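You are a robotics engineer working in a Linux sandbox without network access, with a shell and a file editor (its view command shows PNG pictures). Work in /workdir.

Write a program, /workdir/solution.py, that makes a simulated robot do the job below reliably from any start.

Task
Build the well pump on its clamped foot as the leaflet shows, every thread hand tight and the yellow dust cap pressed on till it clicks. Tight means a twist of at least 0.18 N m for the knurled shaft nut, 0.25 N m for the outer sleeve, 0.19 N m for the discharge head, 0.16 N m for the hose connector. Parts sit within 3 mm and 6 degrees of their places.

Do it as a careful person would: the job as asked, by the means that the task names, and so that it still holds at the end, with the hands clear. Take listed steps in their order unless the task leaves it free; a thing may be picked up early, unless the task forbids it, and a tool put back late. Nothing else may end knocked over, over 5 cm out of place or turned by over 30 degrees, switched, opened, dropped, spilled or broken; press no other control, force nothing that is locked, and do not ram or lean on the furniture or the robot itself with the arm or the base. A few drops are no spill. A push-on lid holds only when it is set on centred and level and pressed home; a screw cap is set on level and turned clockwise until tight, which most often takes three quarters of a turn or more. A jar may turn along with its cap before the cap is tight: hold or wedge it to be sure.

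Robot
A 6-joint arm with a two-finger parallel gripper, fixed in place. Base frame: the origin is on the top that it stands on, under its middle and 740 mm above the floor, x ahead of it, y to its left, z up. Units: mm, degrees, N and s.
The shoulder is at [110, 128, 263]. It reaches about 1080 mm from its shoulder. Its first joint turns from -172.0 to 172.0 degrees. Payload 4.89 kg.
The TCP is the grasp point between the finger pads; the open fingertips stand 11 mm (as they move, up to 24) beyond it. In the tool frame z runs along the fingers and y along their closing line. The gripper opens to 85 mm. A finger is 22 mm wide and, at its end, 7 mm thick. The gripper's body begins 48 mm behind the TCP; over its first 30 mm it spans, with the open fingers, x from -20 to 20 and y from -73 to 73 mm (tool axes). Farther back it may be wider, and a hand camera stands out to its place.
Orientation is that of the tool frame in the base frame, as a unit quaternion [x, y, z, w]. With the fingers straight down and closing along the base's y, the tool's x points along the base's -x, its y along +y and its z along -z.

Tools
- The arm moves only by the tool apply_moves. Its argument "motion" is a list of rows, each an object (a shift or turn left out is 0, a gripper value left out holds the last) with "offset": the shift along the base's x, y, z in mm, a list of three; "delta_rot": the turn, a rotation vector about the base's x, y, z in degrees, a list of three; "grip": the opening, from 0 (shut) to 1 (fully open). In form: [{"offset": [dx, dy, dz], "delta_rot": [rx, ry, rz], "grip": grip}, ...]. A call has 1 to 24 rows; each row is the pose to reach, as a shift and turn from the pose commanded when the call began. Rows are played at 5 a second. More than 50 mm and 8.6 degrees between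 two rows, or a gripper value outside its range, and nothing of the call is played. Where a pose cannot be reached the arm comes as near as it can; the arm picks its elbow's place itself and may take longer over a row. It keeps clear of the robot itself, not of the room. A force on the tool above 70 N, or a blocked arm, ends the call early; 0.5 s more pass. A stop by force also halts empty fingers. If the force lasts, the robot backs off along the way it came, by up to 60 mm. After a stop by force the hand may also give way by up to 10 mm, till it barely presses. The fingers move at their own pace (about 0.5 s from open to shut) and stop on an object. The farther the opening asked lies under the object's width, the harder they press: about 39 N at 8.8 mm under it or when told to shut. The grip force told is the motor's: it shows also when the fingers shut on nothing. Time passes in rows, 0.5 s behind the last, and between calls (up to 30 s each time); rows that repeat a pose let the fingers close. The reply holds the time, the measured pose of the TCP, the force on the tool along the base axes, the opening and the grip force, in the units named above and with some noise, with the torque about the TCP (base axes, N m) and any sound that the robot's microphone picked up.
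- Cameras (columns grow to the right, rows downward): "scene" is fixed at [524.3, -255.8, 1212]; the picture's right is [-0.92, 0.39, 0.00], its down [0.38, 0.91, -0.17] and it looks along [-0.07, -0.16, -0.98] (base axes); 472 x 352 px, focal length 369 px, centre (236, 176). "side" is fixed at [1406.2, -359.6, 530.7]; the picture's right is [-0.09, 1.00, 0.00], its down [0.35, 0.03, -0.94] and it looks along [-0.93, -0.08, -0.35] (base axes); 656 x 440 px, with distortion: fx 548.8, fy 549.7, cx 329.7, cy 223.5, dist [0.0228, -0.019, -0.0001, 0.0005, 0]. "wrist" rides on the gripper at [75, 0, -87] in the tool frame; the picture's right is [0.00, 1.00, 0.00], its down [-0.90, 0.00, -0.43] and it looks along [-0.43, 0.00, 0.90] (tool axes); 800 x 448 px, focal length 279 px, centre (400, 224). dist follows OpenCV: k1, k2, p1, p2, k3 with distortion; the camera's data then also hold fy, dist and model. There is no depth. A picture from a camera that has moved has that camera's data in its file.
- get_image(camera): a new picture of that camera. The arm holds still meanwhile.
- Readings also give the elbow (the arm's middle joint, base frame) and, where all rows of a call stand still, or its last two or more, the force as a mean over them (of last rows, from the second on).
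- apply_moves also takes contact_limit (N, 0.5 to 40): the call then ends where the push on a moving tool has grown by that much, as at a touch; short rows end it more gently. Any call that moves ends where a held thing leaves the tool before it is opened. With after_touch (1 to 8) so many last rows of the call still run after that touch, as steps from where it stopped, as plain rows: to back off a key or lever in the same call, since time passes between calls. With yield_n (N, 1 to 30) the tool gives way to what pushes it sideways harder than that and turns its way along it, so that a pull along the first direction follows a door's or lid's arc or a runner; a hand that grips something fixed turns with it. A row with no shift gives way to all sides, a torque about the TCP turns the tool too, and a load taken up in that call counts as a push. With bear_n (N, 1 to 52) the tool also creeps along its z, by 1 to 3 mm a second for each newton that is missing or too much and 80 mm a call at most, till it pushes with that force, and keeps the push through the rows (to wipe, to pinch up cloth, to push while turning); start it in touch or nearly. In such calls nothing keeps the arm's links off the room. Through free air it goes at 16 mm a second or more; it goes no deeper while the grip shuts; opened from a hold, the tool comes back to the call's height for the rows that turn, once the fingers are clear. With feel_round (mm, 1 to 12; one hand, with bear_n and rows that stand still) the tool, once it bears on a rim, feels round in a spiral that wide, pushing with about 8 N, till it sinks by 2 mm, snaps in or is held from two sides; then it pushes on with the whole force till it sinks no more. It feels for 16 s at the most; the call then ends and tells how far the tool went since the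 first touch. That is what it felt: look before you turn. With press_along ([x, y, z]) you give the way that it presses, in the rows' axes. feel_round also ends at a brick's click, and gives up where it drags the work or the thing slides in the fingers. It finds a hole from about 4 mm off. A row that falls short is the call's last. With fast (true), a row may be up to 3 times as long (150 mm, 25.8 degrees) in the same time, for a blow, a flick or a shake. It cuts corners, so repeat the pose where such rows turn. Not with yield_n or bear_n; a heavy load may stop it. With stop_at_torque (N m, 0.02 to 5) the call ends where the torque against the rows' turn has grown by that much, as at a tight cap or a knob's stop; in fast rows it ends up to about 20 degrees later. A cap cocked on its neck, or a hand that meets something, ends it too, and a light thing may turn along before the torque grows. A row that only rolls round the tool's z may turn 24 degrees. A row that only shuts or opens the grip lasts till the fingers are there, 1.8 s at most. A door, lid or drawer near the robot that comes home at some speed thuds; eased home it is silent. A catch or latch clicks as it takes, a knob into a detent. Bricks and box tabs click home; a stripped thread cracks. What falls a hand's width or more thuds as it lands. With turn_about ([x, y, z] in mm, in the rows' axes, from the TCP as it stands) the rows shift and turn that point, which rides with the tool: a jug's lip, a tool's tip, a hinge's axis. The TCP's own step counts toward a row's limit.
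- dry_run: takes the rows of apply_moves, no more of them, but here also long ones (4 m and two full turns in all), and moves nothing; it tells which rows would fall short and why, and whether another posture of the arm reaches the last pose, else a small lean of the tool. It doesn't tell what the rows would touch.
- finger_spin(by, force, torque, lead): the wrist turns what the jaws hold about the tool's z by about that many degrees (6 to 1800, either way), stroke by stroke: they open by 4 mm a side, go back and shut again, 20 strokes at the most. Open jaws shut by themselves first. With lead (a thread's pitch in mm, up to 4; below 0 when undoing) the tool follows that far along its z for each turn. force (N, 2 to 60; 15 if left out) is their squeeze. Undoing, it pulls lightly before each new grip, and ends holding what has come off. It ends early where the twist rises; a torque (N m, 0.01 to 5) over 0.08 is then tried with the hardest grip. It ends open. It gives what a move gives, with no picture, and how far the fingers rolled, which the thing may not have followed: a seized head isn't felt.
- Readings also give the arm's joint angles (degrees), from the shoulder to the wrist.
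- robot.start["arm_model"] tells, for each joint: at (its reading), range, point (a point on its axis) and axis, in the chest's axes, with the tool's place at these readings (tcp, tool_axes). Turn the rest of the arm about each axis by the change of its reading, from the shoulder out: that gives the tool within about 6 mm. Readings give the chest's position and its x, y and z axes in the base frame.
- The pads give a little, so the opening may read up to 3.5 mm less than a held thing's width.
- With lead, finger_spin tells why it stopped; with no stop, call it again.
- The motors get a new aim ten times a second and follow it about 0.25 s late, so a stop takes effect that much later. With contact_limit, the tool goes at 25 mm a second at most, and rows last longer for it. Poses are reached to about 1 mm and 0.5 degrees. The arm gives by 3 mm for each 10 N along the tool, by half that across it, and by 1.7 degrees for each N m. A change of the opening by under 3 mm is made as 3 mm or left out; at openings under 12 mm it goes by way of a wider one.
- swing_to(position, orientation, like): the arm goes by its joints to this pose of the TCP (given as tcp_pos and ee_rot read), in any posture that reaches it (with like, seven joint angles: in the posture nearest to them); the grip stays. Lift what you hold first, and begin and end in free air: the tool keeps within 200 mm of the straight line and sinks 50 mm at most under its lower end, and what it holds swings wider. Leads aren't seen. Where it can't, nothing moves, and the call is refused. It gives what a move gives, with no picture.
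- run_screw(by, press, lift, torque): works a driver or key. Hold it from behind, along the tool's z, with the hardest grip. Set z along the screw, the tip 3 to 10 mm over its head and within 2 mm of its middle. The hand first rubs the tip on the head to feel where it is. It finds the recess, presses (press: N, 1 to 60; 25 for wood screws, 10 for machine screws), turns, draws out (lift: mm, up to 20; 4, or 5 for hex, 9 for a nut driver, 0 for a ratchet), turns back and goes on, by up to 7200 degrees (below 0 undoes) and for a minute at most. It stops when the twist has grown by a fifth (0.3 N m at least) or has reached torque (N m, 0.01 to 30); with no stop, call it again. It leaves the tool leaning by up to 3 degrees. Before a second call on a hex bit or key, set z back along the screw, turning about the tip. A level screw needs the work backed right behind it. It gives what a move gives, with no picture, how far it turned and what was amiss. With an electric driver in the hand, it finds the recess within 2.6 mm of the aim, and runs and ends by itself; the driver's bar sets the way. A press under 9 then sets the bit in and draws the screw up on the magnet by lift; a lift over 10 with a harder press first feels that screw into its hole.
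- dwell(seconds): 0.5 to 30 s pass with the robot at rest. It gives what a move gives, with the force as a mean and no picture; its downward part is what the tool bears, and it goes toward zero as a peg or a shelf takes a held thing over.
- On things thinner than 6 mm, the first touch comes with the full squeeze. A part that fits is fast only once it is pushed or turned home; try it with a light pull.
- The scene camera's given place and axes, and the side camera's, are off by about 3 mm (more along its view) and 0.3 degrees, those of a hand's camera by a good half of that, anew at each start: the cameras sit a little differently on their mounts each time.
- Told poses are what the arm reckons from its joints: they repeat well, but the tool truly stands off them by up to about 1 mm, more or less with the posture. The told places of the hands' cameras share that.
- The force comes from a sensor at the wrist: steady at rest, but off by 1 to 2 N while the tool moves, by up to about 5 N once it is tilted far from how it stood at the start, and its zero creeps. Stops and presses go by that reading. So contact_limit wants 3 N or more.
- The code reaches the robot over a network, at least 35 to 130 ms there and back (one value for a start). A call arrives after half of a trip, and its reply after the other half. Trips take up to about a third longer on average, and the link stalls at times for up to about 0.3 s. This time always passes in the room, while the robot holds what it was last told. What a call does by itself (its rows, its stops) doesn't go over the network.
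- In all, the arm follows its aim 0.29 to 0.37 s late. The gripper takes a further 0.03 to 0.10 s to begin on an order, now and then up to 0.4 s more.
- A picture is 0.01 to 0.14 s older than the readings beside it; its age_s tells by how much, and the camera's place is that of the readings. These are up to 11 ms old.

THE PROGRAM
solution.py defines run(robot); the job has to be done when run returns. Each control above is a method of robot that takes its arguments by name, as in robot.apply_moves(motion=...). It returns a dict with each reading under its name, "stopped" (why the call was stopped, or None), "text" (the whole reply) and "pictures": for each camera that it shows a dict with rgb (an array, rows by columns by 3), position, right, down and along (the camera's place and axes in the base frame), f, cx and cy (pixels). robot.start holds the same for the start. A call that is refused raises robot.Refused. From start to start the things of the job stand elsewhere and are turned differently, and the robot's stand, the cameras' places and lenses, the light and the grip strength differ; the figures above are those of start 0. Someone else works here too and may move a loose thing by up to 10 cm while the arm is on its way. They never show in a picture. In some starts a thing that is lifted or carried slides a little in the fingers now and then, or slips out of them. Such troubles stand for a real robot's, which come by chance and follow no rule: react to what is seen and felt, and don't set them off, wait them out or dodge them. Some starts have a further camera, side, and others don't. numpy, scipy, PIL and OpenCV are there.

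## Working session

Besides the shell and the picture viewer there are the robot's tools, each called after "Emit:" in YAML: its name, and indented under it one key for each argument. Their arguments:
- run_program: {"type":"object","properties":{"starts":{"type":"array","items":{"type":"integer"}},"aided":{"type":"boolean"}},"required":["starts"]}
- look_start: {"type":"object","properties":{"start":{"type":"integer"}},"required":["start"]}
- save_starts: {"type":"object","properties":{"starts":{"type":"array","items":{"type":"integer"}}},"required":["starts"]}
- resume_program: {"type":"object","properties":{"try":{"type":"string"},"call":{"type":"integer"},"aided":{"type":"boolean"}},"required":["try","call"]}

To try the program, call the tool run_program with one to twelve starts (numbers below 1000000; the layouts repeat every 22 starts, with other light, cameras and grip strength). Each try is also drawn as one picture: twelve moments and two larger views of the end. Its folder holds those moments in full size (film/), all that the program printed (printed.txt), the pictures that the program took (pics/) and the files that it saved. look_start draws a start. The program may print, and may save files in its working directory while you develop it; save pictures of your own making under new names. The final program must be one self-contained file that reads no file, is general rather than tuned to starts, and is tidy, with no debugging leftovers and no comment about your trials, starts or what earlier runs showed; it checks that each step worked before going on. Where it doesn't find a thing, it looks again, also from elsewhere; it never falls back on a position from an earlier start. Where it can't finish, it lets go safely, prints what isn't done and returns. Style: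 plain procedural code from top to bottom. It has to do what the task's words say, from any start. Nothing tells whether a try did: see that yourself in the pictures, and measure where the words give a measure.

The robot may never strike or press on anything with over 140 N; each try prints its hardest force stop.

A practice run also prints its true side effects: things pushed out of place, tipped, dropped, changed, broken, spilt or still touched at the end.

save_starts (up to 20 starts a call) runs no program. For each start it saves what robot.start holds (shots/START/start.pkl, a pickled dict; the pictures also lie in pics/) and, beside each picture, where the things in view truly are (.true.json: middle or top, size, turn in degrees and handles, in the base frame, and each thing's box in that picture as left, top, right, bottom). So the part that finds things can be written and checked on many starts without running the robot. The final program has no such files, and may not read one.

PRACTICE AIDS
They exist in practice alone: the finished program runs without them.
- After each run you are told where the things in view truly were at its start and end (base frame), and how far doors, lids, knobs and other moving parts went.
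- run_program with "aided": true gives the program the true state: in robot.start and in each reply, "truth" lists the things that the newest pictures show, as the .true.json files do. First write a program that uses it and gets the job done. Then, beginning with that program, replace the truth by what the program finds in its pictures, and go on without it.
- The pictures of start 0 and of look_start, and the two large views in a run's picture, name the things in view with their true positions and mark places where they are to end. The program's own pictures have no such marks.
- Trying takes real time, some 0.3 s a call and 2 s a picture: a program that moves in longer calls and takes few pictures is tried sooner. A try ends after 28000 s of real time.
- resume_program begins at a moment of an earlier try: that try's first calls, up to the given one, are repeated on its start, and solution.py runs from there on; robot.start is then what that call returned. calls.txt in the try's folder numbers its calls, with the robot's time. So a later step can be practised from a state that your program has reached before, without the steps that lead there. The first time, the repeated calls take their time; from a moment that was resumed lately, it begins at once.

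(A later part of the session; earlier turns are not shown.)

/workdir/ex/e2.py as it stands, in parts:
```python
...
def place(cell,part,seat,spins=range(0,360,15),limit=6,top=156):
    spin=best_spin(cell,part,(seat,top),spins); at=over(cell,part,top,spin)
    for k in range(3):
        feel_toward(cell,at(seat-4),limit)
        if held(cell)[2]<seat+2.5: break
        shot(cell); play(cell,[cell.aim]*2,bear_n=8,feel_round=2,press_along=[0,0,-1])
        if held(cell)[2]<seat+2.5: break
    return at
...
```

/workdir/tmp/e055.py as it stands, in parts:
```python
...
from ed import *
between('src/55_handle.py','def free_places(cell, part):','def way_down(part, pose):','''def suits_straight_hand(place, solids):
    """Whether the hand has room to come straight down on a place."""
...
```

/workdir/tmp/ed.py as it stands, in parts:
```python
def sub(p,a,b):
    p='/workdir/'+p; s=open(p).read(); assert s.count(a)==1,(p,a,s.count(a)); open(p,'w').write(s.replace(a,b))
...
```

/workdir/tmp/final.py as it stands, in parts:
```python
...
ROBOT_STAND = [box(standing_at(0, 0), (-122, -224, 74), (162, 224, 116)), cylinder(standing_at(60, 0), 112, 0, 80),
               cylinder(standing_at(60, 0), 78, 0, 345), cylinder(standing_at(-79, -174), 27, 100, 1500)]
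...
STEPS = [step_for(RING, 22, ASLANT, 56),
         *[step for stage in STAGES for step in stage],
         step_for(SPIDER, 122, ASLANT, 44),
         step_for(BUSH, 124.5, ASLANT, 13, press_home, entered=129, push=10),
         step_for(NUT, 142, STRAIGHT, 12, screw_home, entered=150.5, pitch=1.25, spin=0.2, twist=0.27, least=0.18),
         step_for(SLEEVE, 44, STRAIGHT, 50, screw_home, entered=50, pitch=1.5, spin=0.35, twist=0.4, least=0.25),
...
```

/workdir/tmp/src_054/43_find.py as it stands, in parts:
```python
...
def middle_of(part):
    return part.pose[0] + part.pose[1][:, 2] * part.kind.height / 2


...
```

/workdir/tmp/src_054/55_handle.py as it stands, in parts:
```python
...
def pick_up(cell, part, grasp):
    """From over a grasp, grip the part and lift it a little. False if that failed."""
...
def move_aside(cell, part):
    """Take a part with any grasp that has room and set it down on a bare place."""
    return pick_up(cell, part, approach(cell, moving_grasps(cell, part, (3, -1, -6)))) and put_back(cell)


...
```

View /workdir/tmp/ends_054.png

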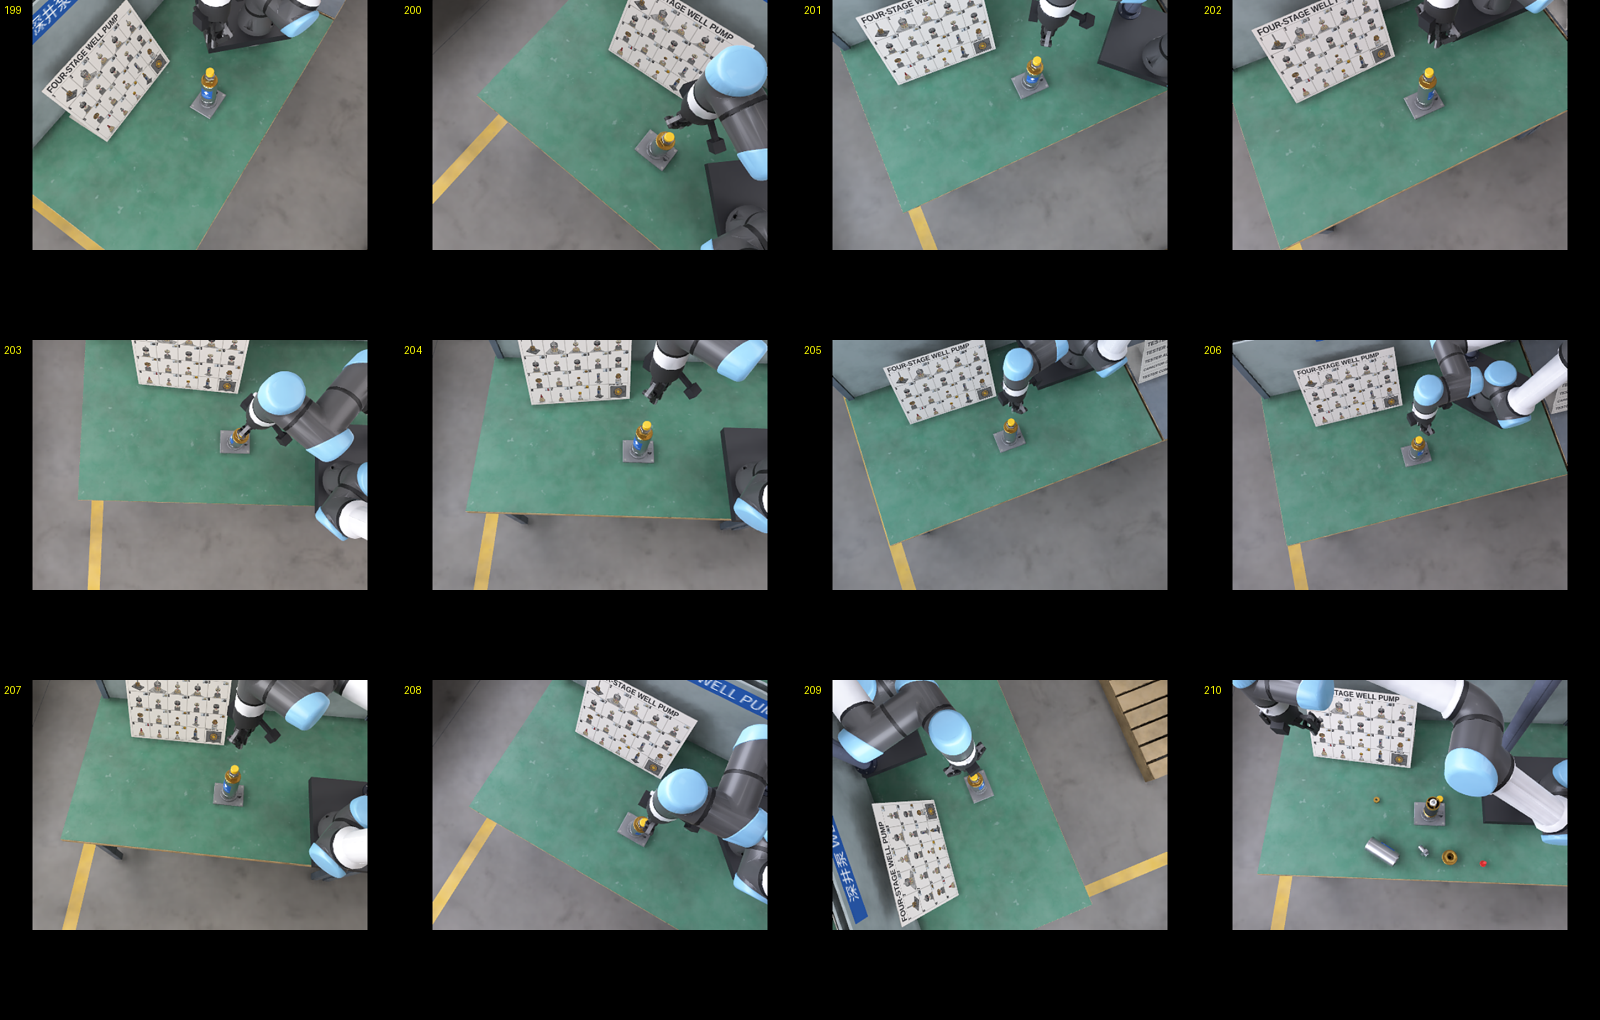

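```bash
cd /workdir && cat >> tmp/e055.py <<'E'
sub('src/55_handle.py','''set it down on a bare place."""
    return pick_up(''','''set it down on a bare place."""
    cell.cramped.append(middle_of(part))
    return pick_up(''')
E
python3 tmp/e055.py && sed -n 165,172p src/44_survey.py
```

```text
def open_cell(robot):
    """All that is known before the arm moves."""
    cell = SimpleNamespace(robot=robot, held=None, foot=None, parts=[], steps=list(STEPS), dropped=set(), missed=[], scenery=[],
                           doubt=False, wrong_way_up=False, clicks=0, pump=[(36, 0, 22), (26, 0, 55), (5.8, 0, 137), (4, 0, 152)],
                           camera_error=(np.zeros(3), np.eye(3)))
    note(cell, robot.start)
    cell.aim = cell.tool
```

```bash
cd /workdir && python3 - <<'E'
import sys; sys.path.insert(0,'/workdir/tmp')
from ed import *
sub('src/44_survey.py','''    cell = SimpleNamespace(robot=robot, held=None, foot=None, parts=[], steps=list(STEPS), dropped=set(), missed=[], scenery=[],
                           doubt=False, wrong_way_up=False, clicks=0, pump=[(36, 0, 22), (26, 0, 55), (5.8, 0, 137), (4, 0, 152)],
                           camera_error=(np.zeros(3), np.eye(3)))''','''    cell = SimpleNamespace(robot=robot, held=None, foot=None, parts=[], scenery=[], steps=list(STEPS),
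                           dropped=set(), missed=[], cramped=[], doubt=False, wrong_way_up=False, clicks=0,
                           pump=[(36, 0, 22), (26, 0, 55), (5.8, 0, 137), (4, 0, 152)], camera_error=(np.zeros(3), np.eye(3)))''')
E
./mkfinal tmp/final.py && python3 - <<'E'
import sys,time; sys.path.insert(0,'/workdir/tmp')
from final import *
t=time.time()
for xy in [(48,-627),(100,-627),(150,-627),(264,-589),(250,-434),(600,0),(420,0),(800,-100)]:
    print(xy,suits_straight_hand(np.array([*xy,0.]),ROBOT_STAND))
print(time.time()-t)
E
./mk < ex/plain.py
```

```text
undefined set()
unused top ['run'] []
 unused in viewpoints {'score'}
 unused in bulk_of {'low', 'high'}
lines 1887 longest 128
(48, -627) False
(100, -627) True
(150, -627) True
(264, -589) True
(250, -434) True
(600, 0) True
(420, 0) True
(800, -100) True
0.025378942489624023
```

Emit:
run_program:
  starts: [210,232,254,276,190,191,192,193,194,195,196,197]

```text
start 210: the program ran to its end; ended at 1661 s after 715 calls; force stops 0; side effects: none; picture: runs/055_start210/film.png
truly, at the start (base frame, mm): strainer ring middle [120.0, -292.0, 11.0], turned -65.0 degrees; stage impeller middle [30.0, -464.0, 5.0], turned 179.0 degrees; diffuser bowl middle [202.0, -463.0, 10.0], turned -75.0 degrees; stage impeller middle [212.0, -709.0, 5.0], turned -65.0 degrees; diffuser bowl middle [186.0, -784.0, 10.0], turned 177.0 degrees; stage impeller middle [-52.0, -684.0, 5.0], turned -71.0 degrees; diffuser bowl middle [174.0, -577.0, 10.0], turned -83.0 degrees; stage impeller middle [-2.0, -857.0, 5.0], turned -46.0 degrees; diffuser bowl middle [304.0, -694.0, 10.0], turned -83.0 degrees; bearing spider middle [18.0, -737.0, 6.0], turned 173.0 degrees; shaft bush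 middle [123.0, -710.0, 9.0], turned 97.0 degrees; valve poppet middle [291.0, -207.0, 17.0], turned 134.0 degrees; knurled shaft nut middle [136.0, -486.0, 5.0], turned 158.0 degrees; outer sleeve middle [-70.0, -364.0, 30.0], turned -168.0 degrees; discharge head middle [273.0, -335.0, 18.0], turned -154.0 degrees; hose connector middle [3.0, -541.0, 16.0], turned -167.0 degrees
truly, at the end (base frame, mm): strainer ring middle [100.0, -411.0, 33.0], turned -95.0 degrees; stage impeller middle [100.0, -410.0, 62.0], turned -90.0 degrees; diffuser bowl middle [100.0, -411.0, 64.0], turned 150.0 degrees; stage impeller middle [100.0, -410.0, 96.0], turned -91.0 degrees; diffuser bowl middle [100.0, -411.0, 115.0], turned 158.0 degrees; stage impeller middle [100.0, -410.0, 79.0], turned -89.0 degrees; diffuser bowl middle [100.0, -410.0, 81.0], turned -159.0 degrees; stage impeller middle [100.0, -410.0, 113.0], turned -150.0 degrees; diffuser bowl middle [100.0, -411.0, 98.0], turned -116.0 degrees; bearing spider middle [100.0, -410.0, 128.0], turned 161.0 degrees; shaft bush middle [100.0, -410.0, 134.0], turned 89.0 degrees; valve poppet middle [100.0, -410.0, 190.0], turned -136.0 degrees; knurled shaft nut middle [100.0, -410.0, 147.0], turned 127.0 degrees; outer sleeve middle [100.0, -410.0, 106.0], turned 23.0 degrees; discharge head middle [100.0, -410.0, 176.0], turned -178.0 degrees; hose connector middle [100.0, -410.0, 208.0], turned -57.0 degrees

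start 232: the program ran to its end; ended at 1833 s after 764 calls; force stops 0; side effects: none; picture: runs/055_start232/film.png
truly, at the start (base frame, mm): strainer ring middle [120.0, -292.0, 11.0], turned -65.0 degrees; stage impeller middle [30.0, -464.0, 5.0], turned 179.0 degrees; diffuser bowl middle [202.0, -463.0, 10.0], turned -75.0 degrees; stage impeller middle [212.0, -709.0, 5.0], turned -65.0 degrees; diffuser bowl middle [186.0, -784.0, 10.0], turned 177.0 degrees; stage impeller middle [-52.0, -684.0, 5.0], turned -71.0 degrees; diffuser bowl middle [174.0, -577.0, 10.0], turned -83.0 degrees; stage impeller middle [-2.0, -857.0, 5.0], turned -46.0 degrees; diffuser bowl middle [304.0, -694.0, 10.0], turned -83.0 degrees; bearing spider middle [18.0, -737.0, 6.0], turned 173.0 degrees; shaft bush middle [123.0, -710.0, 9.0], turned 97.0 degrees; valve poppet middle [291.0, -207.0, 17.0], turned 134.0 degrees; knurled shaft nut middle [136.0, -486.0, 5.0], turned 158.0 degrees; outer sleeve middle [-70.0, -364.0, 30.0], turned -168.0 degrees; discharge head middle [273.0, -335.0, 18.0], turned -154.0 degrees; hose connector middle [3.0, -541.0, 16.0], turned -167.0 degrees
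truly, at the end (base frame, mm): strainer ring middle [100.0, -410.0, 33.0], turned -101.0 degrees; stage impeller middle [100.0, -410.0, 62.0], turned 90.0 degrees; diffuser bowl middle [100.0, -411.0, 64.0], turned -47.0 degrees; stage impeller middle [100.0, -410.0, 96.0], turned -33.0 degrees; diffuser bowl middle [100.0, -410.0, 115.0], turned 160.0 degrees; stage impeller middle [100.0, -410.0, 79.0], turned -30.0 degrees; diffuser bowl middle [99.0, -410.0, 81.0], turned -130.0 degrees; stage impeller middle [100.0, -410.0, 113.0], turned -31.0 degrees; diffuser bowl middle [99.0, -410.0, 98.0], turned -115.0 degrees; bearing spider middle [100.0, -410.0, 128.0], turned 150.0 degrees; shaft bush middle [100.0, -410.0, 134.0], turned 93.0 degrees; valve poppet middle [100.0, -410.0, 190.0], turned 103.0 degrees; knurled shaft nut middle [100.0, -410.0, 147.0], turned 129.0 degrees; outer sleeve middle [100.0, -410.0, 106.0], turned 86.0 degrees; discharge head middle [100.0, -410.0, 176.0], turned -165.0 degrees; hose connector middle [100.0, -410.0, 208.0], turned -105.0 degrees

start 254: the program ran to its end; ended at 2926 s after 1523 calls; force stops 0; side effects: none; picture: runs/055_start254/film.png
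truly, at the start (base frame, mm): strainer ring middle [120.0, -292.0, 11.0], turned -65.0 degrees; stage impeller middle [30.0, -464.0, 5.0], turned 179.0 degrees; diffuser bowl middle [202.0, -463.0, 10.0], turned -75.0 degrees; stage impeller middle [212.0, -709.0, 5.0], turned -65.0 degrees; diffuser bowl middle [186.0, -784.0, 10.0], turned 177.0 degrees; stage impeller middle [-51.0, -684.0, 5.0], turned -71.0 degrees; diffuser bowl middle [174.0, -577.0, 10.0], turned -83.0 degrees; stage impeller middle [-2.0, -857.0, 5.0], turned -46.0 degrees; diffuser bowl middle [304.0, -694.0, 10.0], turned -83.0 degrees; bearing spider middle [18.0, -737.0, 6.0], turned 173.0 degrees; shaft bush middle [123.0, -710.0, 9.0], turned 97.0 degrees; valve poppet middle [291.0, -207.0, 17.0], turned 134.0 degrees; knurled shaft nut middle [136.0, -486.0, 5.0], turned 158.0 degrees; outer sleeve middle [-69.0, -364.0, 30.0], turned -168.0 degrees; discharge head middle [273.0, -334.0, 18.0], turned -154.0 degrees; hose connector middle [3.0, -541.0, 16.0], turned -167.0 degrees
truly, at the end (base frame, mm): strainer ring middle [100.0, -411.0, 33.0], turned -95.0 degrees; stage impeller middle [100.0, -410.0, 62.0], turned -90.0 degrees; diffuser bowl middle [100.0, -410.0, 64.0], turned -44.0 degrees; stage impeller middle [100.0, -410.0, 96.0], turned -91.0 degrees; diffuser bowl middle [101.0, -410.0, 115.0], turned -135.0 degrees; stage impeller middle [100.0, -410.0, 79.0], turned -29.0 degrees; diffuser bowl middle [100.0, -410.0, 81.0], turned -135.0 degrees; stage impeller middle [100.0, -410.0, 113.0], turned -91.0 degrees; diffuser bowl middle [100.0, -410.0, 98.0], turned -75.0 degrees; bearing spider middle [101.0, -410.0, 128.0], turned -48.0 degrees; shaft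 bush middle [97.0, -751.0, 9.0], turned 103.0 degrees; valve poppet middle [100.0, -410.0, 190.0], turned 119.0 degrees; knurled shaft nut middle [100.0, -410.0, 147.0], turned 138.0 degrees; outer sleeve middle [100.0, -410.0, 106.0], turned 33.0 degrees; discharge head middle [100.0, -410.0, 176.0], turned -166.0 degrees; hose connector middle [100.0, -410.0, 208.0], turned -56.0 degrees

start 276: the program ran to its end; ended at 1705 s after 715 calls; force stops 0; side effects: none; picture: runs/055_start276/film.png
truly, at the start (base frame, mm): strainer ring middle [120.0, -292.0, 11.0], turned -65.0 degrees; stage impeller middle [30.0, -464.0, 5.0], turned 179.0 degrees; diffuser bowl middle [202.0, -463.0, 10.0], turned -75.0 degrees; stage impeller middle [212.0, -709.0, 5.0], turned -65.0 degrees; diffuser bowl middle [186.0, -784.0, 10.0], turned 177.0 degrees; stage impeller middle [-51.0, -684.0, 5.0], turned -71.0 degrees; diffuser bowl middle [174.0, -577.0, 10.0], turned -83.0 degrees; stage impeller middle [-2.0, -857.0, 5.0], turned -46.0 degrees; diffuser bowl middle [304.0, -694.0, 10.0], turned -83.0 degrees; bearing spider middle [18.0, -737.0, 6.0], turned 173.0 degrees; shaft bush middle [123.0, -710.0, 9.0], turned 97.0 degrees; valve poppet middle [291.0, -207.0, 17.0], turned 134.0 degrees; knurled shaft nut middle [136.0, -486.0, 5.0], turned 158.0 degrees; outer sleeve middle [-69.0, -364.0, 30.0], turned -168.0 degrees; discharge head middle [273.0, -334.0, 18.0], turned -154.0 degrees; hose connector middle [3.0, -541.0, 16.0], turned -167.0 degrees
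truly, at the end (base frame, mm): strainer ring middle [100.0, -410.0, 33.0], turned -96.0 degrees; stage impeller middle [100.0, -410.0, 62.0], turned -30.0 degrees; diffuser bowl middle [100.0, -411.0, 64.0], turned 104.0 degrees; stage impeller middle [100.0, -410.0, 96.0], turned -89.0 degrees; diffuser bowl middle [100.0, -410.0, 115.0], turned 157.0 degrees; stage impeller middle [100.0, -410.0, 79.0], turned -30.0 degrees; diffuser bowl middle [100.0, -410.0, 81.0], turned -159.0 degrees; stage impeller middle [100.0, -410.0, 113.0], turned -91.0 degrees; diffuser bowl middle [100.0, -411.0, 98.0], turned -116.0 degrees; bearing spider middle [100.0, -410.0, 128.0], turned 26.0 degrees; shaft bush middle [100.0, -410.0, 134.0], turned 89.0 degrees; valve poppet middle [100.0, -410.0, 190.0], turned 104.0 degrees; knurled shaft nut middle [100.0, -410.0, 147.0], turned 128.0 degrees; outer sleeve middle [100.0, -410.0, 106.0], turned 35.0 degrees; discharge head middle [100.0, -410.0, 176.0], turned -176.0 degrees; hose connector middle [100.0, -410.0, 208.0], turned -56.0 degrees

start 190: the program ran to its end; ended at 1396 s after 574 calls; force stops 0; side effects: none; picture: runs/055_start190/film.png
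truly, at the start (base frame, mm): strainer ring middle [261.0, -517.0, 11.0], turned 12.0 degrees; stage impeller middle [461.0, -516.0, 5.0], turned -50.0 degrees; diffuser bowl middle [319.0, -784.0, 10.0], turned 84.0 degrees; stage impeller middle [191.0, -659.0, 5.0], turned -39.0 degrees; diffuser bowl middle [367.0, -667.0, 10.0], turned -92.0 degrees; stage impeller middle [490.0, -431.0, 5.0], turned 165.0 degrees; diffuser bowl middle [191.0, -778.0, 10.0], turned 55.0 degrees; stage impeller middle [346.0, -920.0, 5.0], turned -52.0 degrees; diffuser bowl middle [371.0, -580.0, 10.0], turned 12.0 degrees; bearing spider middle [438.0, -908.0, 6.0], turned 22.0 degrees; shaft bush middle [417.0, -371.0, 9.0], turned 90.0 degrees; valve poppet middle [238.0, -384.0, 16.0], turned -88.0 degrees; knurled shaft nut middle [136.0, -492.0, 5.0], turned 63.0 degrees; outer sleeve middle [242.0, -221.0, 29.0], turned -77.0 degrees; discharge head middle [119.0, -342.0, 17.0], turned -159.0 degrees; hose connector middle [393.0, -115.0, 16.0], turned -83.0 degrees
truly, at the end (base frame, mm): strainer ring middle [300.0, -410.0, 33.0], turned 13.0 degrees; stage impeller middle [300.0, -410.0, 79.0], turned -90.0 degrees; diffuser bowl middle [300.0, -410.0, 98.0], turned 130.0 degrees; stage impeller middle [300.0, -410.0, 96.0], turned -28.0 degrees; diffuser bowl middle [300.0, -410.0, 81.0], turned -91.0 degrees; stage impeller middle [300.0, -410.0, 62.0], turned 151.0 degrees; diffuser bowl middle [300.0, -410.0, 115.0], turned 70.0 degrees; stage impeller middle [300.0, -410.0, 113.0], turned 92.0 degrees; diffuser bowl middle [300.0, -410.0, 64.0], turned 13.0 degrees; bearing spider middle [300.0, -410.0, 128.0], turned 142.0 degrees; shaft bush middle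 [300.0, -410.0, 133.0], turned 75.0 degrees; valve poppet middle [300.0, -410.0, 190.0], turned -13.0 degrees; knurled shaft nut middle [300.0, -410.0, 147.0], turned 112.0 degrees; outer sleeve middle [300.0, -410.0, 106.0], turned 27.0 degrees; discharge head middle [300.0, -410.0, 176.0], turned -120.0 degrees; hose connector middle [300.0, -410.0, 208.0], turned -55.0 degrees

start 191: the program ran to its end; ended at 1316 s after 558 calls; force stops 0; side effects: none; picture: runs/055_start191/film.png
truly, at the start (base frame, mm): strainer ring middle [502.0, -166.0, 11.0], turned 84.0 degrees; stage impeller middle [650.0, -609.0, 5.0], turned -48.0 degrees; diffuser bowl middle [637.0, -168.0, 10.0], turned 178.0 degrees; stage impeller middle [809.0, -598.0, 5.0], turned 134.0 degrees; diffuser bowl middle [637.0, -321.0, 10.0], turned 36.0 degrees; stage impeller middle [598.0, -435.0, 5.0], turned 49.0 degrees; diffuser bowl middle [573.0, -504.0, 10.0], turned -131.0 degrees; stage impeller middle [492.0, -376.0, 5.0], turned -83.0 degrees; diffuser bowl middle [681.0, -408.0, 10.0], turned -25.0 degrees; bearing spider middle [753.0, -245.0, 6.0], turned 13.0 degrees; shaft bush middle [451.0, -321.0, 9.0], turned 92.0 degrees; valve poppet middle [441.0, -84.0, 17.0], turned -70.0 degrees; knurled shaft nut middle [343.0, -320.0, 5.0], turned -148.0 degrees; outer sleeve middle [258.0, -188.0, 30.0], turned 164.0 degrees; discharge head middle [551.0, -80.0, 18.0], turned -109.0 degrees; hose connector middle [395.0, -280.0, 16.0], turned 17.0 degrees
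truly, at the end (base frame, mm): strainer ring middle [431.0, -219.0, 33.0], turned -9.0 degrees; stage impeller middle [432.0, -219.0, 96.0], turned -106.0 degrees; diffuser bowl middle [432.0, -219.0, 64.0], turned 161.0 degrees; stage impeller middle [432.0, -219.0, 113.0], turned -107.0 degrees; diffuser bowl middle [432.0, -219.0, 81.0], turned 34.0 degrees; stage impeller middle [432.0, -219.0, 79.0], turned 74.0 degrees; diffuser bowl middle [432.0, -220.0, 115.0], turned -133.0 degrees; stage impeller middle [431.0, -219.0, 62.0], turned -108.0 degrees; diffuser bowl middle [432.0, -219.0, 98.0], turned -27.0 degrees; bearing spider middle [432.0, -219.0, 128.0], turned -4.0 degrees; shaft bush middle [432.0, -220.0, 134.0], turned 90.0 degrees; valve poppet middle [432.0, -220.0, 190.0], turned -88.0 degrees; knurled shaft nut middle [431.0, -219.0, 147.0], turned -175.0 degrees; outer sleeve middle [431.0, -219.0, 106.0], turned 166.0 degrees; discharge head middle [431.0, -219.0, 176.0], turned -136.0 degrees; hose connector middle [431.0, -219.0, 208.0], turned -17.0 degrees

start 192: the program ran to its end; ended at 1408 s after 660 calls; force stops 0; side effects: none; picture: runs/055_start192/film.png
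truly, at the start (base frame, mm): strainer ring middle [389.0, -257.0, 11.0], turned -157.0 degrees; stage impeller middle [236.0, -566.0, 5.0], turned -47.0 degrees; diffuser bowl middle [424.0, -554.0, 10.0], turned 159.0 degrees; stage impeller middle [450.0, -430.0, 5.0], turned 100.0 degrees; diffuser bowl middle [192.0, -383.0, 10.0], turned -113.0 degrees; stage impeller middle [367.0, -673.0, 5.0], turned -113.0 degrees; diffuser bowl middle [194.0, -677.0, 10.0], turned 41.0 degrees; stage impeller middle [420.0, -831.0, 5.0], turned 129.0 degrees; diffuser bowl middle [272.0, -766.0, 10.0], turned -100.0 degrees; bearing spider middle [492.0, -715.0, 6.0], turned -10.0 degrees; shaft bush middle [310.0, -491.0, 9.0], turned -61.0 degrees; valve poppet middle [153.0, -239.0, 16.0], turned 0.0 degrees; knurled shaft nut middle [372.0, -147.0, 5.0], turned -6.0 degrees; outer sleeve middle [326.0, -406.0, 29.0], turned 3.0 degrees; discharge head middle [383.0, -48.0, 17.0], turned -7.0 degrees; hose connector middle [502.0, -334.0, 16.0], turned -38.0 degrees
truly, at the end (base frame, mm): strainer ring middle [300.0, -311.0, 33.0], turned 158.0 degrees; stage impeller middle [300.0, -310.0, 79.0], turned -33.0 degrees; diffuser bowl middle [300.0, -310.0, 81.0], turned 157.0 degrees; stage impeller middle [300.0, -310.0, 62.0], turned 90.0 degrees; diffuser bowl middle [300.0, -310.0, 64.0], turned -84.0 degrees; stage impeller middle [300.0, -310.0, 96.0], turned -91.0 degrees; diffuser bowl middle [300.0, -310.0, 98.0], turned 53.0 degrees; stage impeller middle [300.0, -310.0, 113.0], turned -150.0 degrees; diffuser bowl middle [300.0, -310.0, 115.0], turned -89.0 degrees; bearing spider middle [300.0, -310.0, 128.0], turned 27.0 degrees; shaft bush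 middle [300.0, -310.0, 134.0], turned -53.0 degrees; valve poppet middle [300.0, -309.0, 190.0], turned 30.0 degrees; knurled shaft nut middle [300.0, -310.0, 147.0], turned -31.0 degrees; outer sleeve middle [300.0, -310.0, 106.0], turned 49.0 degrees; discharge head middle [300.0, -310.0, 176.0], turned -61.0 degrees; hose connector middle [300.0, -310.0, 208.0], turned -42.0 degrees

start 193: the program ran to its end; ended at 1573 s after 666 calls; force stops 0; side effects: none; picture: runs/055_start193/film.png
truly, at the start (base frame, mm): strainer ring middle [617.0, -153.0, 11.0], turned 143.0 degrees; stage impeller middle [384.0, 72.0, 5.0], turned 8.0 degrees; diffuser bowl middle [604.0, -10.0, 10.0], turned -20.0 degrees; stage impeller middle [899.0, -226.0, 5.0], turned 11.0 degrees; diffuser bowl middle [462.0, 78.0, 10.0], turned 102.0 degrees; stage impeller middle [934.0, -34.0, 5.0], turned 82.0 degrees; diffuser bowl middle [818.0, -224.0, 10.0], turned -175.0 degrees; stage impeller middle [755.0, -103.0, 5.0], turned 3.0 degrees; diffuser bowl middle [704.0, 44.0, 10.0], turned 81.0 degrees; bearing spider middle [847.0, -51.0, 6.0], turned -78.0 degrees; shaft bush middle [1022.0, -29.0, 9.0], turned 3.0 degrees; valve poppet middle [532.0, -31.0, 17.0], turned -128.0 degrees; knurled shaft nut middle [418.0, -185.0, 5.0], turned 100.0 degrees; outer sleeve middle [416.0, -84.0, 30.0], turned 85.0 degrees; discharge head middle [269.0, -23.0, 18.0], turned 9.0 degrees; hose connector middle [300.0, -165.0, 16.0], turned -38.0 degrees
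truly, at the end (base frame, mm): strainer ring middle [510.0, -100.0, 33.0], turned 143.0 degrees; stage impeller middle [510.0, -100.0, 62.0], turned 0.0 degrees; diffuser bowl middle [510.0, -100.0, 64.0], turned -48.0 degrees; stage impeller middle [510.0, -100.0, 96.0], turned -61.0 degrees; diffuser bowl middle [510.0, -100.0, 81.0], turned 85.0 degrees; stage impeller middle [510.0, -100.0, 113.0], turned 121.0 degrees; diffuser bowl middle [511.0, -100.0, 115.0], turned -173.0 degrees; stage impeller middle [510.0, -100.0, 79.0], turned -2.0 degrees; diffuser bowl middle [510.0, -100.0, 98.0], turned 66.0 degrees; bearing spider middle [511.0, -100.0, 128.0], turned -93.0 degrees; shaft bush middle [511.0, -100.0, 134.0], turned 93.0 degrees; valve poppet middle [510.0, -100.0, 190.0], turned -148.0 degrees; knurled shaft nut middle [510.0, -100.0, 147.0], turned 66.0 degrees; outer sleeve middle [510.0, -100.0, 106.0], turned 169.0 degrees; discharge head middle [510.0, -100.0, 176.0], turned 41.0 degrees; hose connector middle [510.0, -100.0, 208.0], turned 63.0 degrees

start 194: the program ran to its end; ended at 1419 s after 621 calls; force stops 0; side effects: none; picture: runs/055_start194/film.png
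truly, at the start (base frame, mm): strainer ring middle [393.0, -541.0, 11.0], turned 104.0 degrees; stage impeller middle [239.0, -585.0, 5.0], turned 103.0 degrees; diffuser bowl middle [448.0, -425.0, 10.0], turned -72.0 degrees; stage impeller middle [557.0, -493.0, 5.0], turned 11.0 degrees; diffuser bowl middle [499.0, -812.0, 10.0], turned 71.0 degrees; stage impeller middle [376.0, -338.0, 5.0], turned 120.0 degrees; diffuser bowl middle [472.0, -621.0, 10.0], turned 130.0 degrees; stage impeller middle [624.0, -690.0, 5.0], turned -46.0 degrees; diffuser bowl middle [597.0, -566.0, 10.0], turned 80.0 degrees; bearing spider middle [222.0, -478.0, 6.0], turned -6.0 degrees; shaft bush middle [507.0, -693.0, 9.0], turned 34.0 degrees; valve poppet middle [366.0, -404.0, 17.0], turned -29.0 degrees; knurled shaft nut middle [89.0, -291.0, 5.0], turned -120.0 degrees; outer sleeve middle [202.0, -370.0, 30.0], turned -133.0 degrees; discharge head middle [217.0, -229.0, 18.0], turned 15.0 degrees; hose connector middle [524.0, -374.0, 16.0], turned -64.0 degrees
truly, at the end (base frame, mm): strainer ring middle [290.0, -432.0, 33.0], turned 104.0 degrees; stage impeller middle [290.0, -432.0, 79.0], turned -165.0 degrees; diffuser bowl middle [290.0, -432.0, 64.0], turned -87.0 degrees; stage impeller middle [290.0, -431.0, 96.0], turned 13.0 degrees; diffuser bowl middle [290.0, -432.0, 115.0], turned -52.0 degrees; stage impeller middle [290.0, -432.0, 62.0], turned 134.0 degrees; diffuser bowl middle [290.0, -432.0, 81.0], turned 116.0 degrees; stage impeller middle [290.0, -431.0, 113.0], turned 14.0 degrees; diffuser bowl middle [290.0, -432.0, 98.0], turned 69.0 degrees; bearing spider middle [290.0, -431.0, 128.0], turned 38.0 degrees; shaft bush middle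 [291.0, -431.0, 134.0], turned 48.0 degrees; valve poppet middle [290.0, -431.0, 190.0], turned 122.0 degrees; knurled shaft nut middle [290.0, -431.0, 147.0], turned -138.0 degrees; outer sleeve middle [290.0, -431.0, 106.0], turned 54.0 degrees; discharge head middle [290.0, -431.0, 176.0], turned 6.0 degrees; hose connector middle [290.0, -431.0, 208.0], turned 22.0 degrees

start 195: the program ran to its end; ended at 1373 s after 593 calls; force stops 0; side effects: none; picture: runs/055_start195/film.png
truly, at the start (base frame, mm): strainer ring middle [595.0, -532.0, 11.0], turned -159.0 degrees; stage impeller middle [333.0, -273.0, 5.0], turned 20.0 degrees; diffuser bowl middle [547.0, -323.0, 10.0], turned 97.0 degrees; stage impeller middle [834.0, -394.0, 5.0], turned -123.0 degrees; diffuser bowl middle [471.0, -132.0, 10.0], turned 176.0 degrees; stage impeller middle [641.0, -386.0, 5.0], turned -130.0 degrees; diffuser bowl middle [685.0, -622.0, 10.0], turned -24.0 degrees; stage impeller middle [720.0, -265.0, 5.0], turned 109.0 degrees; diffuser bowl middle [745.0, -357.0, 10.0], turned -12.0 degrees; bearing spider middle [551.0, -454.0, 6.0], turned -134.0 degrees; shaft bush middle [547.0, -176.0, 9.0], turned 30.0 degrees; valve poppet middle [401.0, -66.0, 17.0], turned -145.0 degrees; knurled shaft nut middle [586.0, -235.0, 5.0], turned -132.0 degrees; outer sleeve middle [543.0, -65.0, 30.0], turned -165.0 degrees; discharge head middle [210.0, -245.0, 18.0], turned 171.0 degrees; hose connector middle [363.0, -125.0, 16.0], turned -153.0 degrees
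truly, at the end (base frame, mm): strainer ring middle [432.0, -218.0, 33.0], turned -159.0 degrees; stage impeller middle [432.0, -219.0, 62.0], turned -45.0 degrees; diffuser bowl middle [432.0, -219.0, 81.0], turned 94.0 degrees; stage impeller middle [432.0, -219.0, 113.0], turned -45.0 degrees; diffuser bowl middle [432.0, -219.0, 64.0], turned 70.0 degrees; stage impeller middle [432.0, -219.0, 79.0], turned -165.0 degrees; diffuser bowl middle [432.0, -219.0, 115.0], turned -104.0 degrees; stage impeller middle [432.0, -219.0, 96.0], turned 76.0 degrees; diffuser bowl middle [432.0, -219.0, 98.0], turned -31.0 degrees; bearing spider middle [432.0, -219.0, 128.0], turned -145.0 degrees; shaft bush middle [432.0, -219.0, 134.0], turned 4.0 degrees; valve poppet middle [432.0, -219.0, 190.0], turned -160.0 degrees; knurled shaft nut middle [431.0, -219.0, 147.0], turned -155.0 degrees; outer sleeve middle [431.0, -219.0, 106.0], turned 72.0 degrees; discharge head middle [431.0, -219.0, 176.0], turned 132.0 degrees; hose connector middle [431.0, -219.0, 208.0], turned -11.0 degrees

start 196: the program ran to its end; ended at 1425 s after 622 calls; force stops 0; side effects: none; picture: runs/055_start196/film.png
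truly, at the start (base frame, mm): strainer ring middle [308.0, -297.0, 11.0], turned 27.0 degrees; stage impeller middle [342.0, -661.0, 5.0], turned -86.0 degrees; diffuser bowl middle [410.0, -368.0, 10.0], turned -167.0 degrees; stage impeller middle [418.0, -469.0, 5.0], turned -121.0 degrees; diffuser bowl middle [210.0, -733.0, 10.0], turned 109.0 degrees; stage impeller middle [182.0, -445.0, 5.0], turned 105.0 degrees; diffuser bowl middle [175.0, -863.0, 10.0], turned -132.0 degrees; stage impeller middle [428.0, -668.0, 5.0], turned 44.0 degrees; diffuser bowl middle [307.0, -575.0, 10.0], turned 7.0 degrees; bearing spider middle [153.0, -573.0, 6.0], turned -179.0 degrees; shaft bush middle [273.0, -756.0, 9.0], turned -22.0 degrees; valve poppet middle [325.0, -200.0, 16.0], turned -129.0 degrees; knurled shaft nut middle [360.0, -84.0, 5.0], turned -139.0 degrees; outer sleeve middle [469.0, -247.0, 29.0], turned 69.0 degrees; discharge head middle [73.0, -333.0, 17.0], turned -124.0 degrees; hose connector middle [381.0, -580.0, 16.0], turned -158.0 degrees
truly, at the end (base frame, mm): strainer ring middle [300.0, -410.0, 33.0], turned -96.0 degrees; stage impeller middle [300.0, -410.0, 96.0], turned -91.0 degrees; diffuser bowl middle [300.0, -410.0, 64.0], turned 177.0 degrees; stage impeller middle [300.0, -410.0, 79.0], turned -153.0 degrees; diffuser bowl middle [300.0, -410.0, 98.0], turned 79.0 degrees; stage impeller middle [300.0, -410.0, 62.0], turned 148.0 degrees; diffuser bowl middle [300.0, -410.0, 115.0], turned 162.0 degrees; stage impeller middle [300.0, -410.0, 113.0], turned 27.0 degrees; diffuser bowl middle [300.0, -410.0, 81.0], turned 36.0 degrees; bearing spider middle [300.0, -410.0, 128.0], turned -163.0 degrees; shaft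 bush middle [300.0, -410.0, 133.0], turned -20.0 degrees; valve poppet middle [300.0, -410.0, 190.0], turned -145.0 degrees; knurled shaft nut middle [300.0, -410.0, 147.0], turned 139.0 degrees; outer sleeve middle [300.0, -410.0, 106.0], turned 87.0 degrees; discharge head middle [300.0, -410.0, 176.0], turned -150.0 degrees; hose connector middle [300.0, -410.0, 208.0], turned -130.0 degrees

start 197: the program ran to its end; ended at 1395 s after 565 calls; force stops 0; side effects: none; picture: runs/055_start197/film.png
truly, at the start (base frame, mm): strainer ring middle [615.0, -186.0, 11.0], turned 142.0 degrees; stage impeller middle [553.0, 62.0, 5.0], turned 114.0 degrees; diffuser bowl middle [721.0, -183.0, 10.0], turned -93.0 degrees; stage impeller middle [614.0, -94.0, 5.0], turned -115.0 degrees; diffuser bowl middle [748.0, 98.0, 10.0], turned -43.0 degrees; stage impeller middle [895.0, -50.0, 5.0], turned 18.0 degrees; diffuser bowl middle [718.0, -61.0, 10.0], turned -59.0 degrees; stage impeller middle [820.0, -44.0, 5.0], turned 21.0 degrees; diffuser bowl middle [1000.0, -46.0, 10.0], turned -59.0 degrees; bearing spider middle [596.0, -284.0, 6.0], turned -76.0 degrees; shaft bush middle [893.0, -223.0, 9.0], turned 136.0 degrees; valve poppet middle [613.0, -27.0, 17.0], turned 159.0 degrees; knurled shaft nut middle [416.0, -148.0, 5.0], turned 83.0 degrees; outer sleeve middle [452.0, -251.0, 30.0], turned 41.0 degrees; discharge head middle [184.0, -87.0, 18.0], turned -156.0 degrees; hose connector middle [480.0, -34.0, 16.0], turned -113.0 degrees
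truly, at the end (base frame, mm): strainer ring middle [511.0, -100.0, 33.0], turned 142.0 degrees; stage impeller middle [510.0, -100.0, 79.0], turned 118.0 degrees; diffuser bowl middle [511.0, -100.0, 81.0], turned -94.0 degrees; stage impeller middle [510.0, -100.0, 62.0], turned -120.0 degrees; diffuser bowl middle [511.0, -100.0, 98.0], turned -72.0 degrees; stage impeller middle [510.0, -100.0, 113.0], turned 59.0 degrees; diffuser bowl middle [511.0, -100.0, 64.0], turned -74.0 degrees; stage impeller middle [510.0, -100.0, 96.0], turned 0.0 degrees; diffuser bowl middle [510.0, -101.0, 115.0], turned 15.0 degrees; bearing spider middle [511.0, -100.0, 128.0], turned 179.0 degrees; shaft bush middle [510.0, -100.0, 134.0], turned 180.0 degrees; valve poppet middle [510.0, -100.0, 190.0], turned 144.0 degrees; knurled shaft nut middle [510.0, -100.0, 147.0], turned -18.0 degrees; outer sleeve middle [510.0, -100.0, 106.0], turned 104.0 degrees; discharge head middle [510.0, -100.0, 176.0], turned -118.0 degrees; hose connector middle [510.0, -100.0, 208.0], turned 31.0 degrees
```

```bash
cd /workdir && ./sm 055; ./pr 055_start254 220 | awk '/DONE 9/,/DONE 12/' | head -230
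```

```text
055_start190: retries 0 lost  early  | The pump is built.
055_start191: retries 0 lost  early connector  | The pump is built.
055_start192: retries 1 lost sleeve  early sleeve  | The pump is built.
055_start193: retries 2 lost bowl  early sleeve  | The pump is built.
055_start194: retries 1 lost  early sleeve  | The pump is built.
055_start195: retries 0 lost  early  | The pump is built.
055_start196: retries 1 lost connector  early  | The pump is built.
055_start197: retries 0 lost  early connector  | The pump is built.
055_start210: retries 3 lost  early sleeve connector connector cap  | The pump is built.
055_start232: retries 5 lost connector impeller  early sleeve connector connector cap  | The pump is built.
055_start254: retries 15 lost head  early sleeve connector connector cap  | Stopped: the dust cap couldn't be fitted. Not fitted: dust cap
055_start276: retries 2 lost  early sleeve connector connector cap  | The pump is built.
== DONE 9 t 721.4
no route [  98.22 -416.9   190.08] [  12.84 -771.06  137.76]
no route [  98.22 -416.9   190.08] [  10.15 -770.51  137.76]
no route [  98.22 -416.9   190.08] [   2.49 -767.51  137.76]
dry [  33.98 -766.91  137.76] 45 every row is in reach
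dry [  33.98 -766.91  137.76] 45 every row is in reach
dry [  33.98 -766.91  137.76] 45 every row is in reach
rim [ 0.64  2.01 -6.  ] 0.94
PICK [  17.33 -743.74   25.01] 260.0 -25.0 19.93
  picking bearing spider [  18.36 -737.93    0.  ]
  grip [-0.98  0.05  0.  ] 0.96 50.8 41.7 y 0.15
no route [  17.33 -743.74   75.01] [  98.72 -417.28  193.6 ]
RETRY
PUT [ 113.48 -572.43    0.  ] 26.59 tilt 0.19
   L5 t 748.6 part [  13.5 -162.    -0.1] F [-0.4, -3.2, 1.4] g 50.8 41.6 TOUCH 
rim [ 0.11 -0.55 -6.08] 0.81
PICK [ 113.59 -578.87   25.01] 270.0 -25.0 19.85
  picking bearing spider [ 113.59 -572.98    0.  ]
  grip [-0.34  0.07  0.  ] 0.9 50.8 41.7 y 0.43
   L6 t 771.3 part [  0.1  -0.5 121.8] F [-0.6, -2.8, 1.9] g 50.8 42.3 TOUCH 
== DONE 10 t 774.0
dry [ 119.32 -744.18  143.76] 4 every row is in reach
dry [ 119.32 -744.18  143.76] 4 every row is in reach
rim [-1.39  1.95 -9.  ] 0.93
PICK [ 121.57 -718.13   37.13] 260.0 -25.0 19.92
  picking shaft bush [ 122.81 -711.12    0.  ]
  grip [-0.38  0.03  0.  ] 0.99 24.0 41.6 y 0.44
   L10 t 801.6 part [  0.   -0.  129.5] F [-0.4, -2.7, 1.6] g 24.0 41.8 TOUCH 
   pushed t 802.7 part [  0.2  -0.2 127.3] F [0.5, 1.3, 19.5] g 24.0 41.3  
   L4 t 809.3 [99.7, -413.0, 171.4] F [-0.2, -2.8, 2.4] g 12.8 0.1 TOUCH 
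  top 2.88
  pressed 0.58 [ 1.2  4.6 36. ] 0
== DONE 11 t 822.0
rim [ 1.7  -8.58 -5.  ] 0.39
PICK [ 158.6  -323.78   25.2 ] 290.0 0.0 1.36
  picking knurled shaft nut [ 160.99 -330.36    0.  ]
  grip [-2.17 -0.7   0.  ] 0.36 26.8 42.0 y -0.69
PUT [  95.88 -751.57    0.  ] 26.5 tilt 0.16
   L5 t 848.7 part [  -4.  -340.8    0.1] F [-0.2, -0.5, 1.3] g 26.8 41.6 TOUCH 
rim [ 0.17  0.2  -5.04] 0.38
PICK [  96.05 -751.37   25.2 ] 260.0 0.0 19.94
  picking knurled shaft nut [  96.05 -751.37    0.  ]
  grip [-1.11 -1.13  0.  ] 0.26 26.8 42.2 y -0.72
   L6 t 873.8 part [ -0.4   0.6 153.5] F [0.1, -0.4, 1.4] g 26.8 41.8 TOUCH 
    t 875.5 [100.3, -410.0, 178.6] F [0.0, -0.3, 0.5] g 40.4 0.1  ['heard: thud']
   spin t 901.5 [99.9, -410.1, 175.0] F [0.1, -0.4, 0.0] g 13.2 0.0 TWIST ['fingers rolled: 10.0']
  twist [ 0.    0.   -0.01  0.01  0.    0.    0.    0.    0.    0.    0.   -0.01 -0.01  0.01 -0.01 -0.01 -0.01  0.   -0.01 -0.02 -0.01 -0.02 -0.01  0.    0.   -0.01 -0.01 -0.01 -0.02 -0.01 -0.01  0.   -0.01
  0.   -0.01 -0.01 -0.01 -0.01  0.   -0.01] -0.01 0.01 13.2
  top -4.7
  twist [-0.   -0.   -0.02 -0.01 -0.   -0.01 -0.   -0.01  0.01 -0.01 -0.   -0.    0.01  0.01 -0.    0.01  0.01  0.01 -0.01 -0.01  0.01  0.01 -0.01 -0.02 -0.   -0.    0.01  0.01 -0.   -0.    0.01  0.02  0.01
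  0.01 -0.    0.01  0.01  0.03  0.01  0.02] 0.01 0.01 13.6
  top -4.7
  twist [-0.01 -0.   -0.   -0.   -0.   -0.   -0.   -0.01 -0.   -0.   -0.   -0.   -0.   -0.   -0.    0.01 -0.    0.01 -0.   -0.01 -0.    0.01 -0.   -0.01 -0.01 -0.01 -0.   -0.02 -0.01 -0.01 -0.01 -0.   -0.
 -0.   -0.01 -0.    0.02  0.01 -0.01 -0.  ] -0.0 0.0 12.4
  top -5.1
   spin t 1090.2 [100.4, -409.7, 168.5] F [0.2, -0.7, -0.5] g 24.0 41.8 it has come off its thread and is still held ['fingers rolled: -150.0']
RETRY
PUT [  95.88 -751.57    0.  ] 26.5 tilt 0.16
   L5 t 1104.8 part [  -3.8 -341.6   12.4] F [0.4, -0.9, 1.6] g 24.0 41.5 TOUCH 
not there knurled shaft nut False 0.0
RETRY
5 hea 0.99/-1 sle 0.97/-1 pop 0.95/-1 nut 0.90/-1 con 0.80/-1
5 hea 0.99/-1 sle 0.99/-1 pop 0.96/-1 nut 0.92/-1 con 0.83/-1
rim [-1.33 -2.1  -5.  ] 0.81
PICK [ 137.13 -493.47   27.53] 280.0 -20.0 3.65
  picking knurled shaft nut [ 136.06 -487.37    0.  ]
  grip [-0.56  0.22  0.  ] 0.86 26.0 41.9 y 0.25
PUT [  95.88 -751.57    0.  ] 26.58 tilt 0.09
   L5 t 1248.0 part [  -4.  -340.5   20.1] F [-0.3, -2.6, 1.2] g 25.6 40.7 TOUCH 
rim [ 0.24  0.51 -5.02] 0.89
PICK [  96.13 -751.05   25.2 ] 260.0 0.0 19.94
  picking knurled shaft nut [  96.13 -751.05    0.  ]
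  grip [-3.79 -1.19  0.  ] 0.44 25.6 40.3 y -1.42
   spin t 1325.9 [99.9, -410.0, 172.7] F [0.4, -0.3, -0.1] g 38.8 0.0  ['fingers rolled: 720.0']
   spin t 1378.5 [99.8, -410.2, 170.0] F [0.3, -0.3, -0.2] g 38.8 0.2  ['fingers rolled: 720.0']
   spin t 1438.6 [99.8, -410.1, 167.5] F [0.2, -0.9, -0.1] g 38.8 0.0 TWIST ['fingers rolled: 691.0']
  twist [0.23 0.25 0.24 0.25 0.25 0.26 0.28 0.26 0.27] 0.27 -0.0 26.0
   L4 t 1464.0 [99.8, -410.7, 176.8] F [0.2, -0.5, 1.7] g 11.6 0.0 TOUCH 
  top 1.1
== DONE 12 t 1465.2
```

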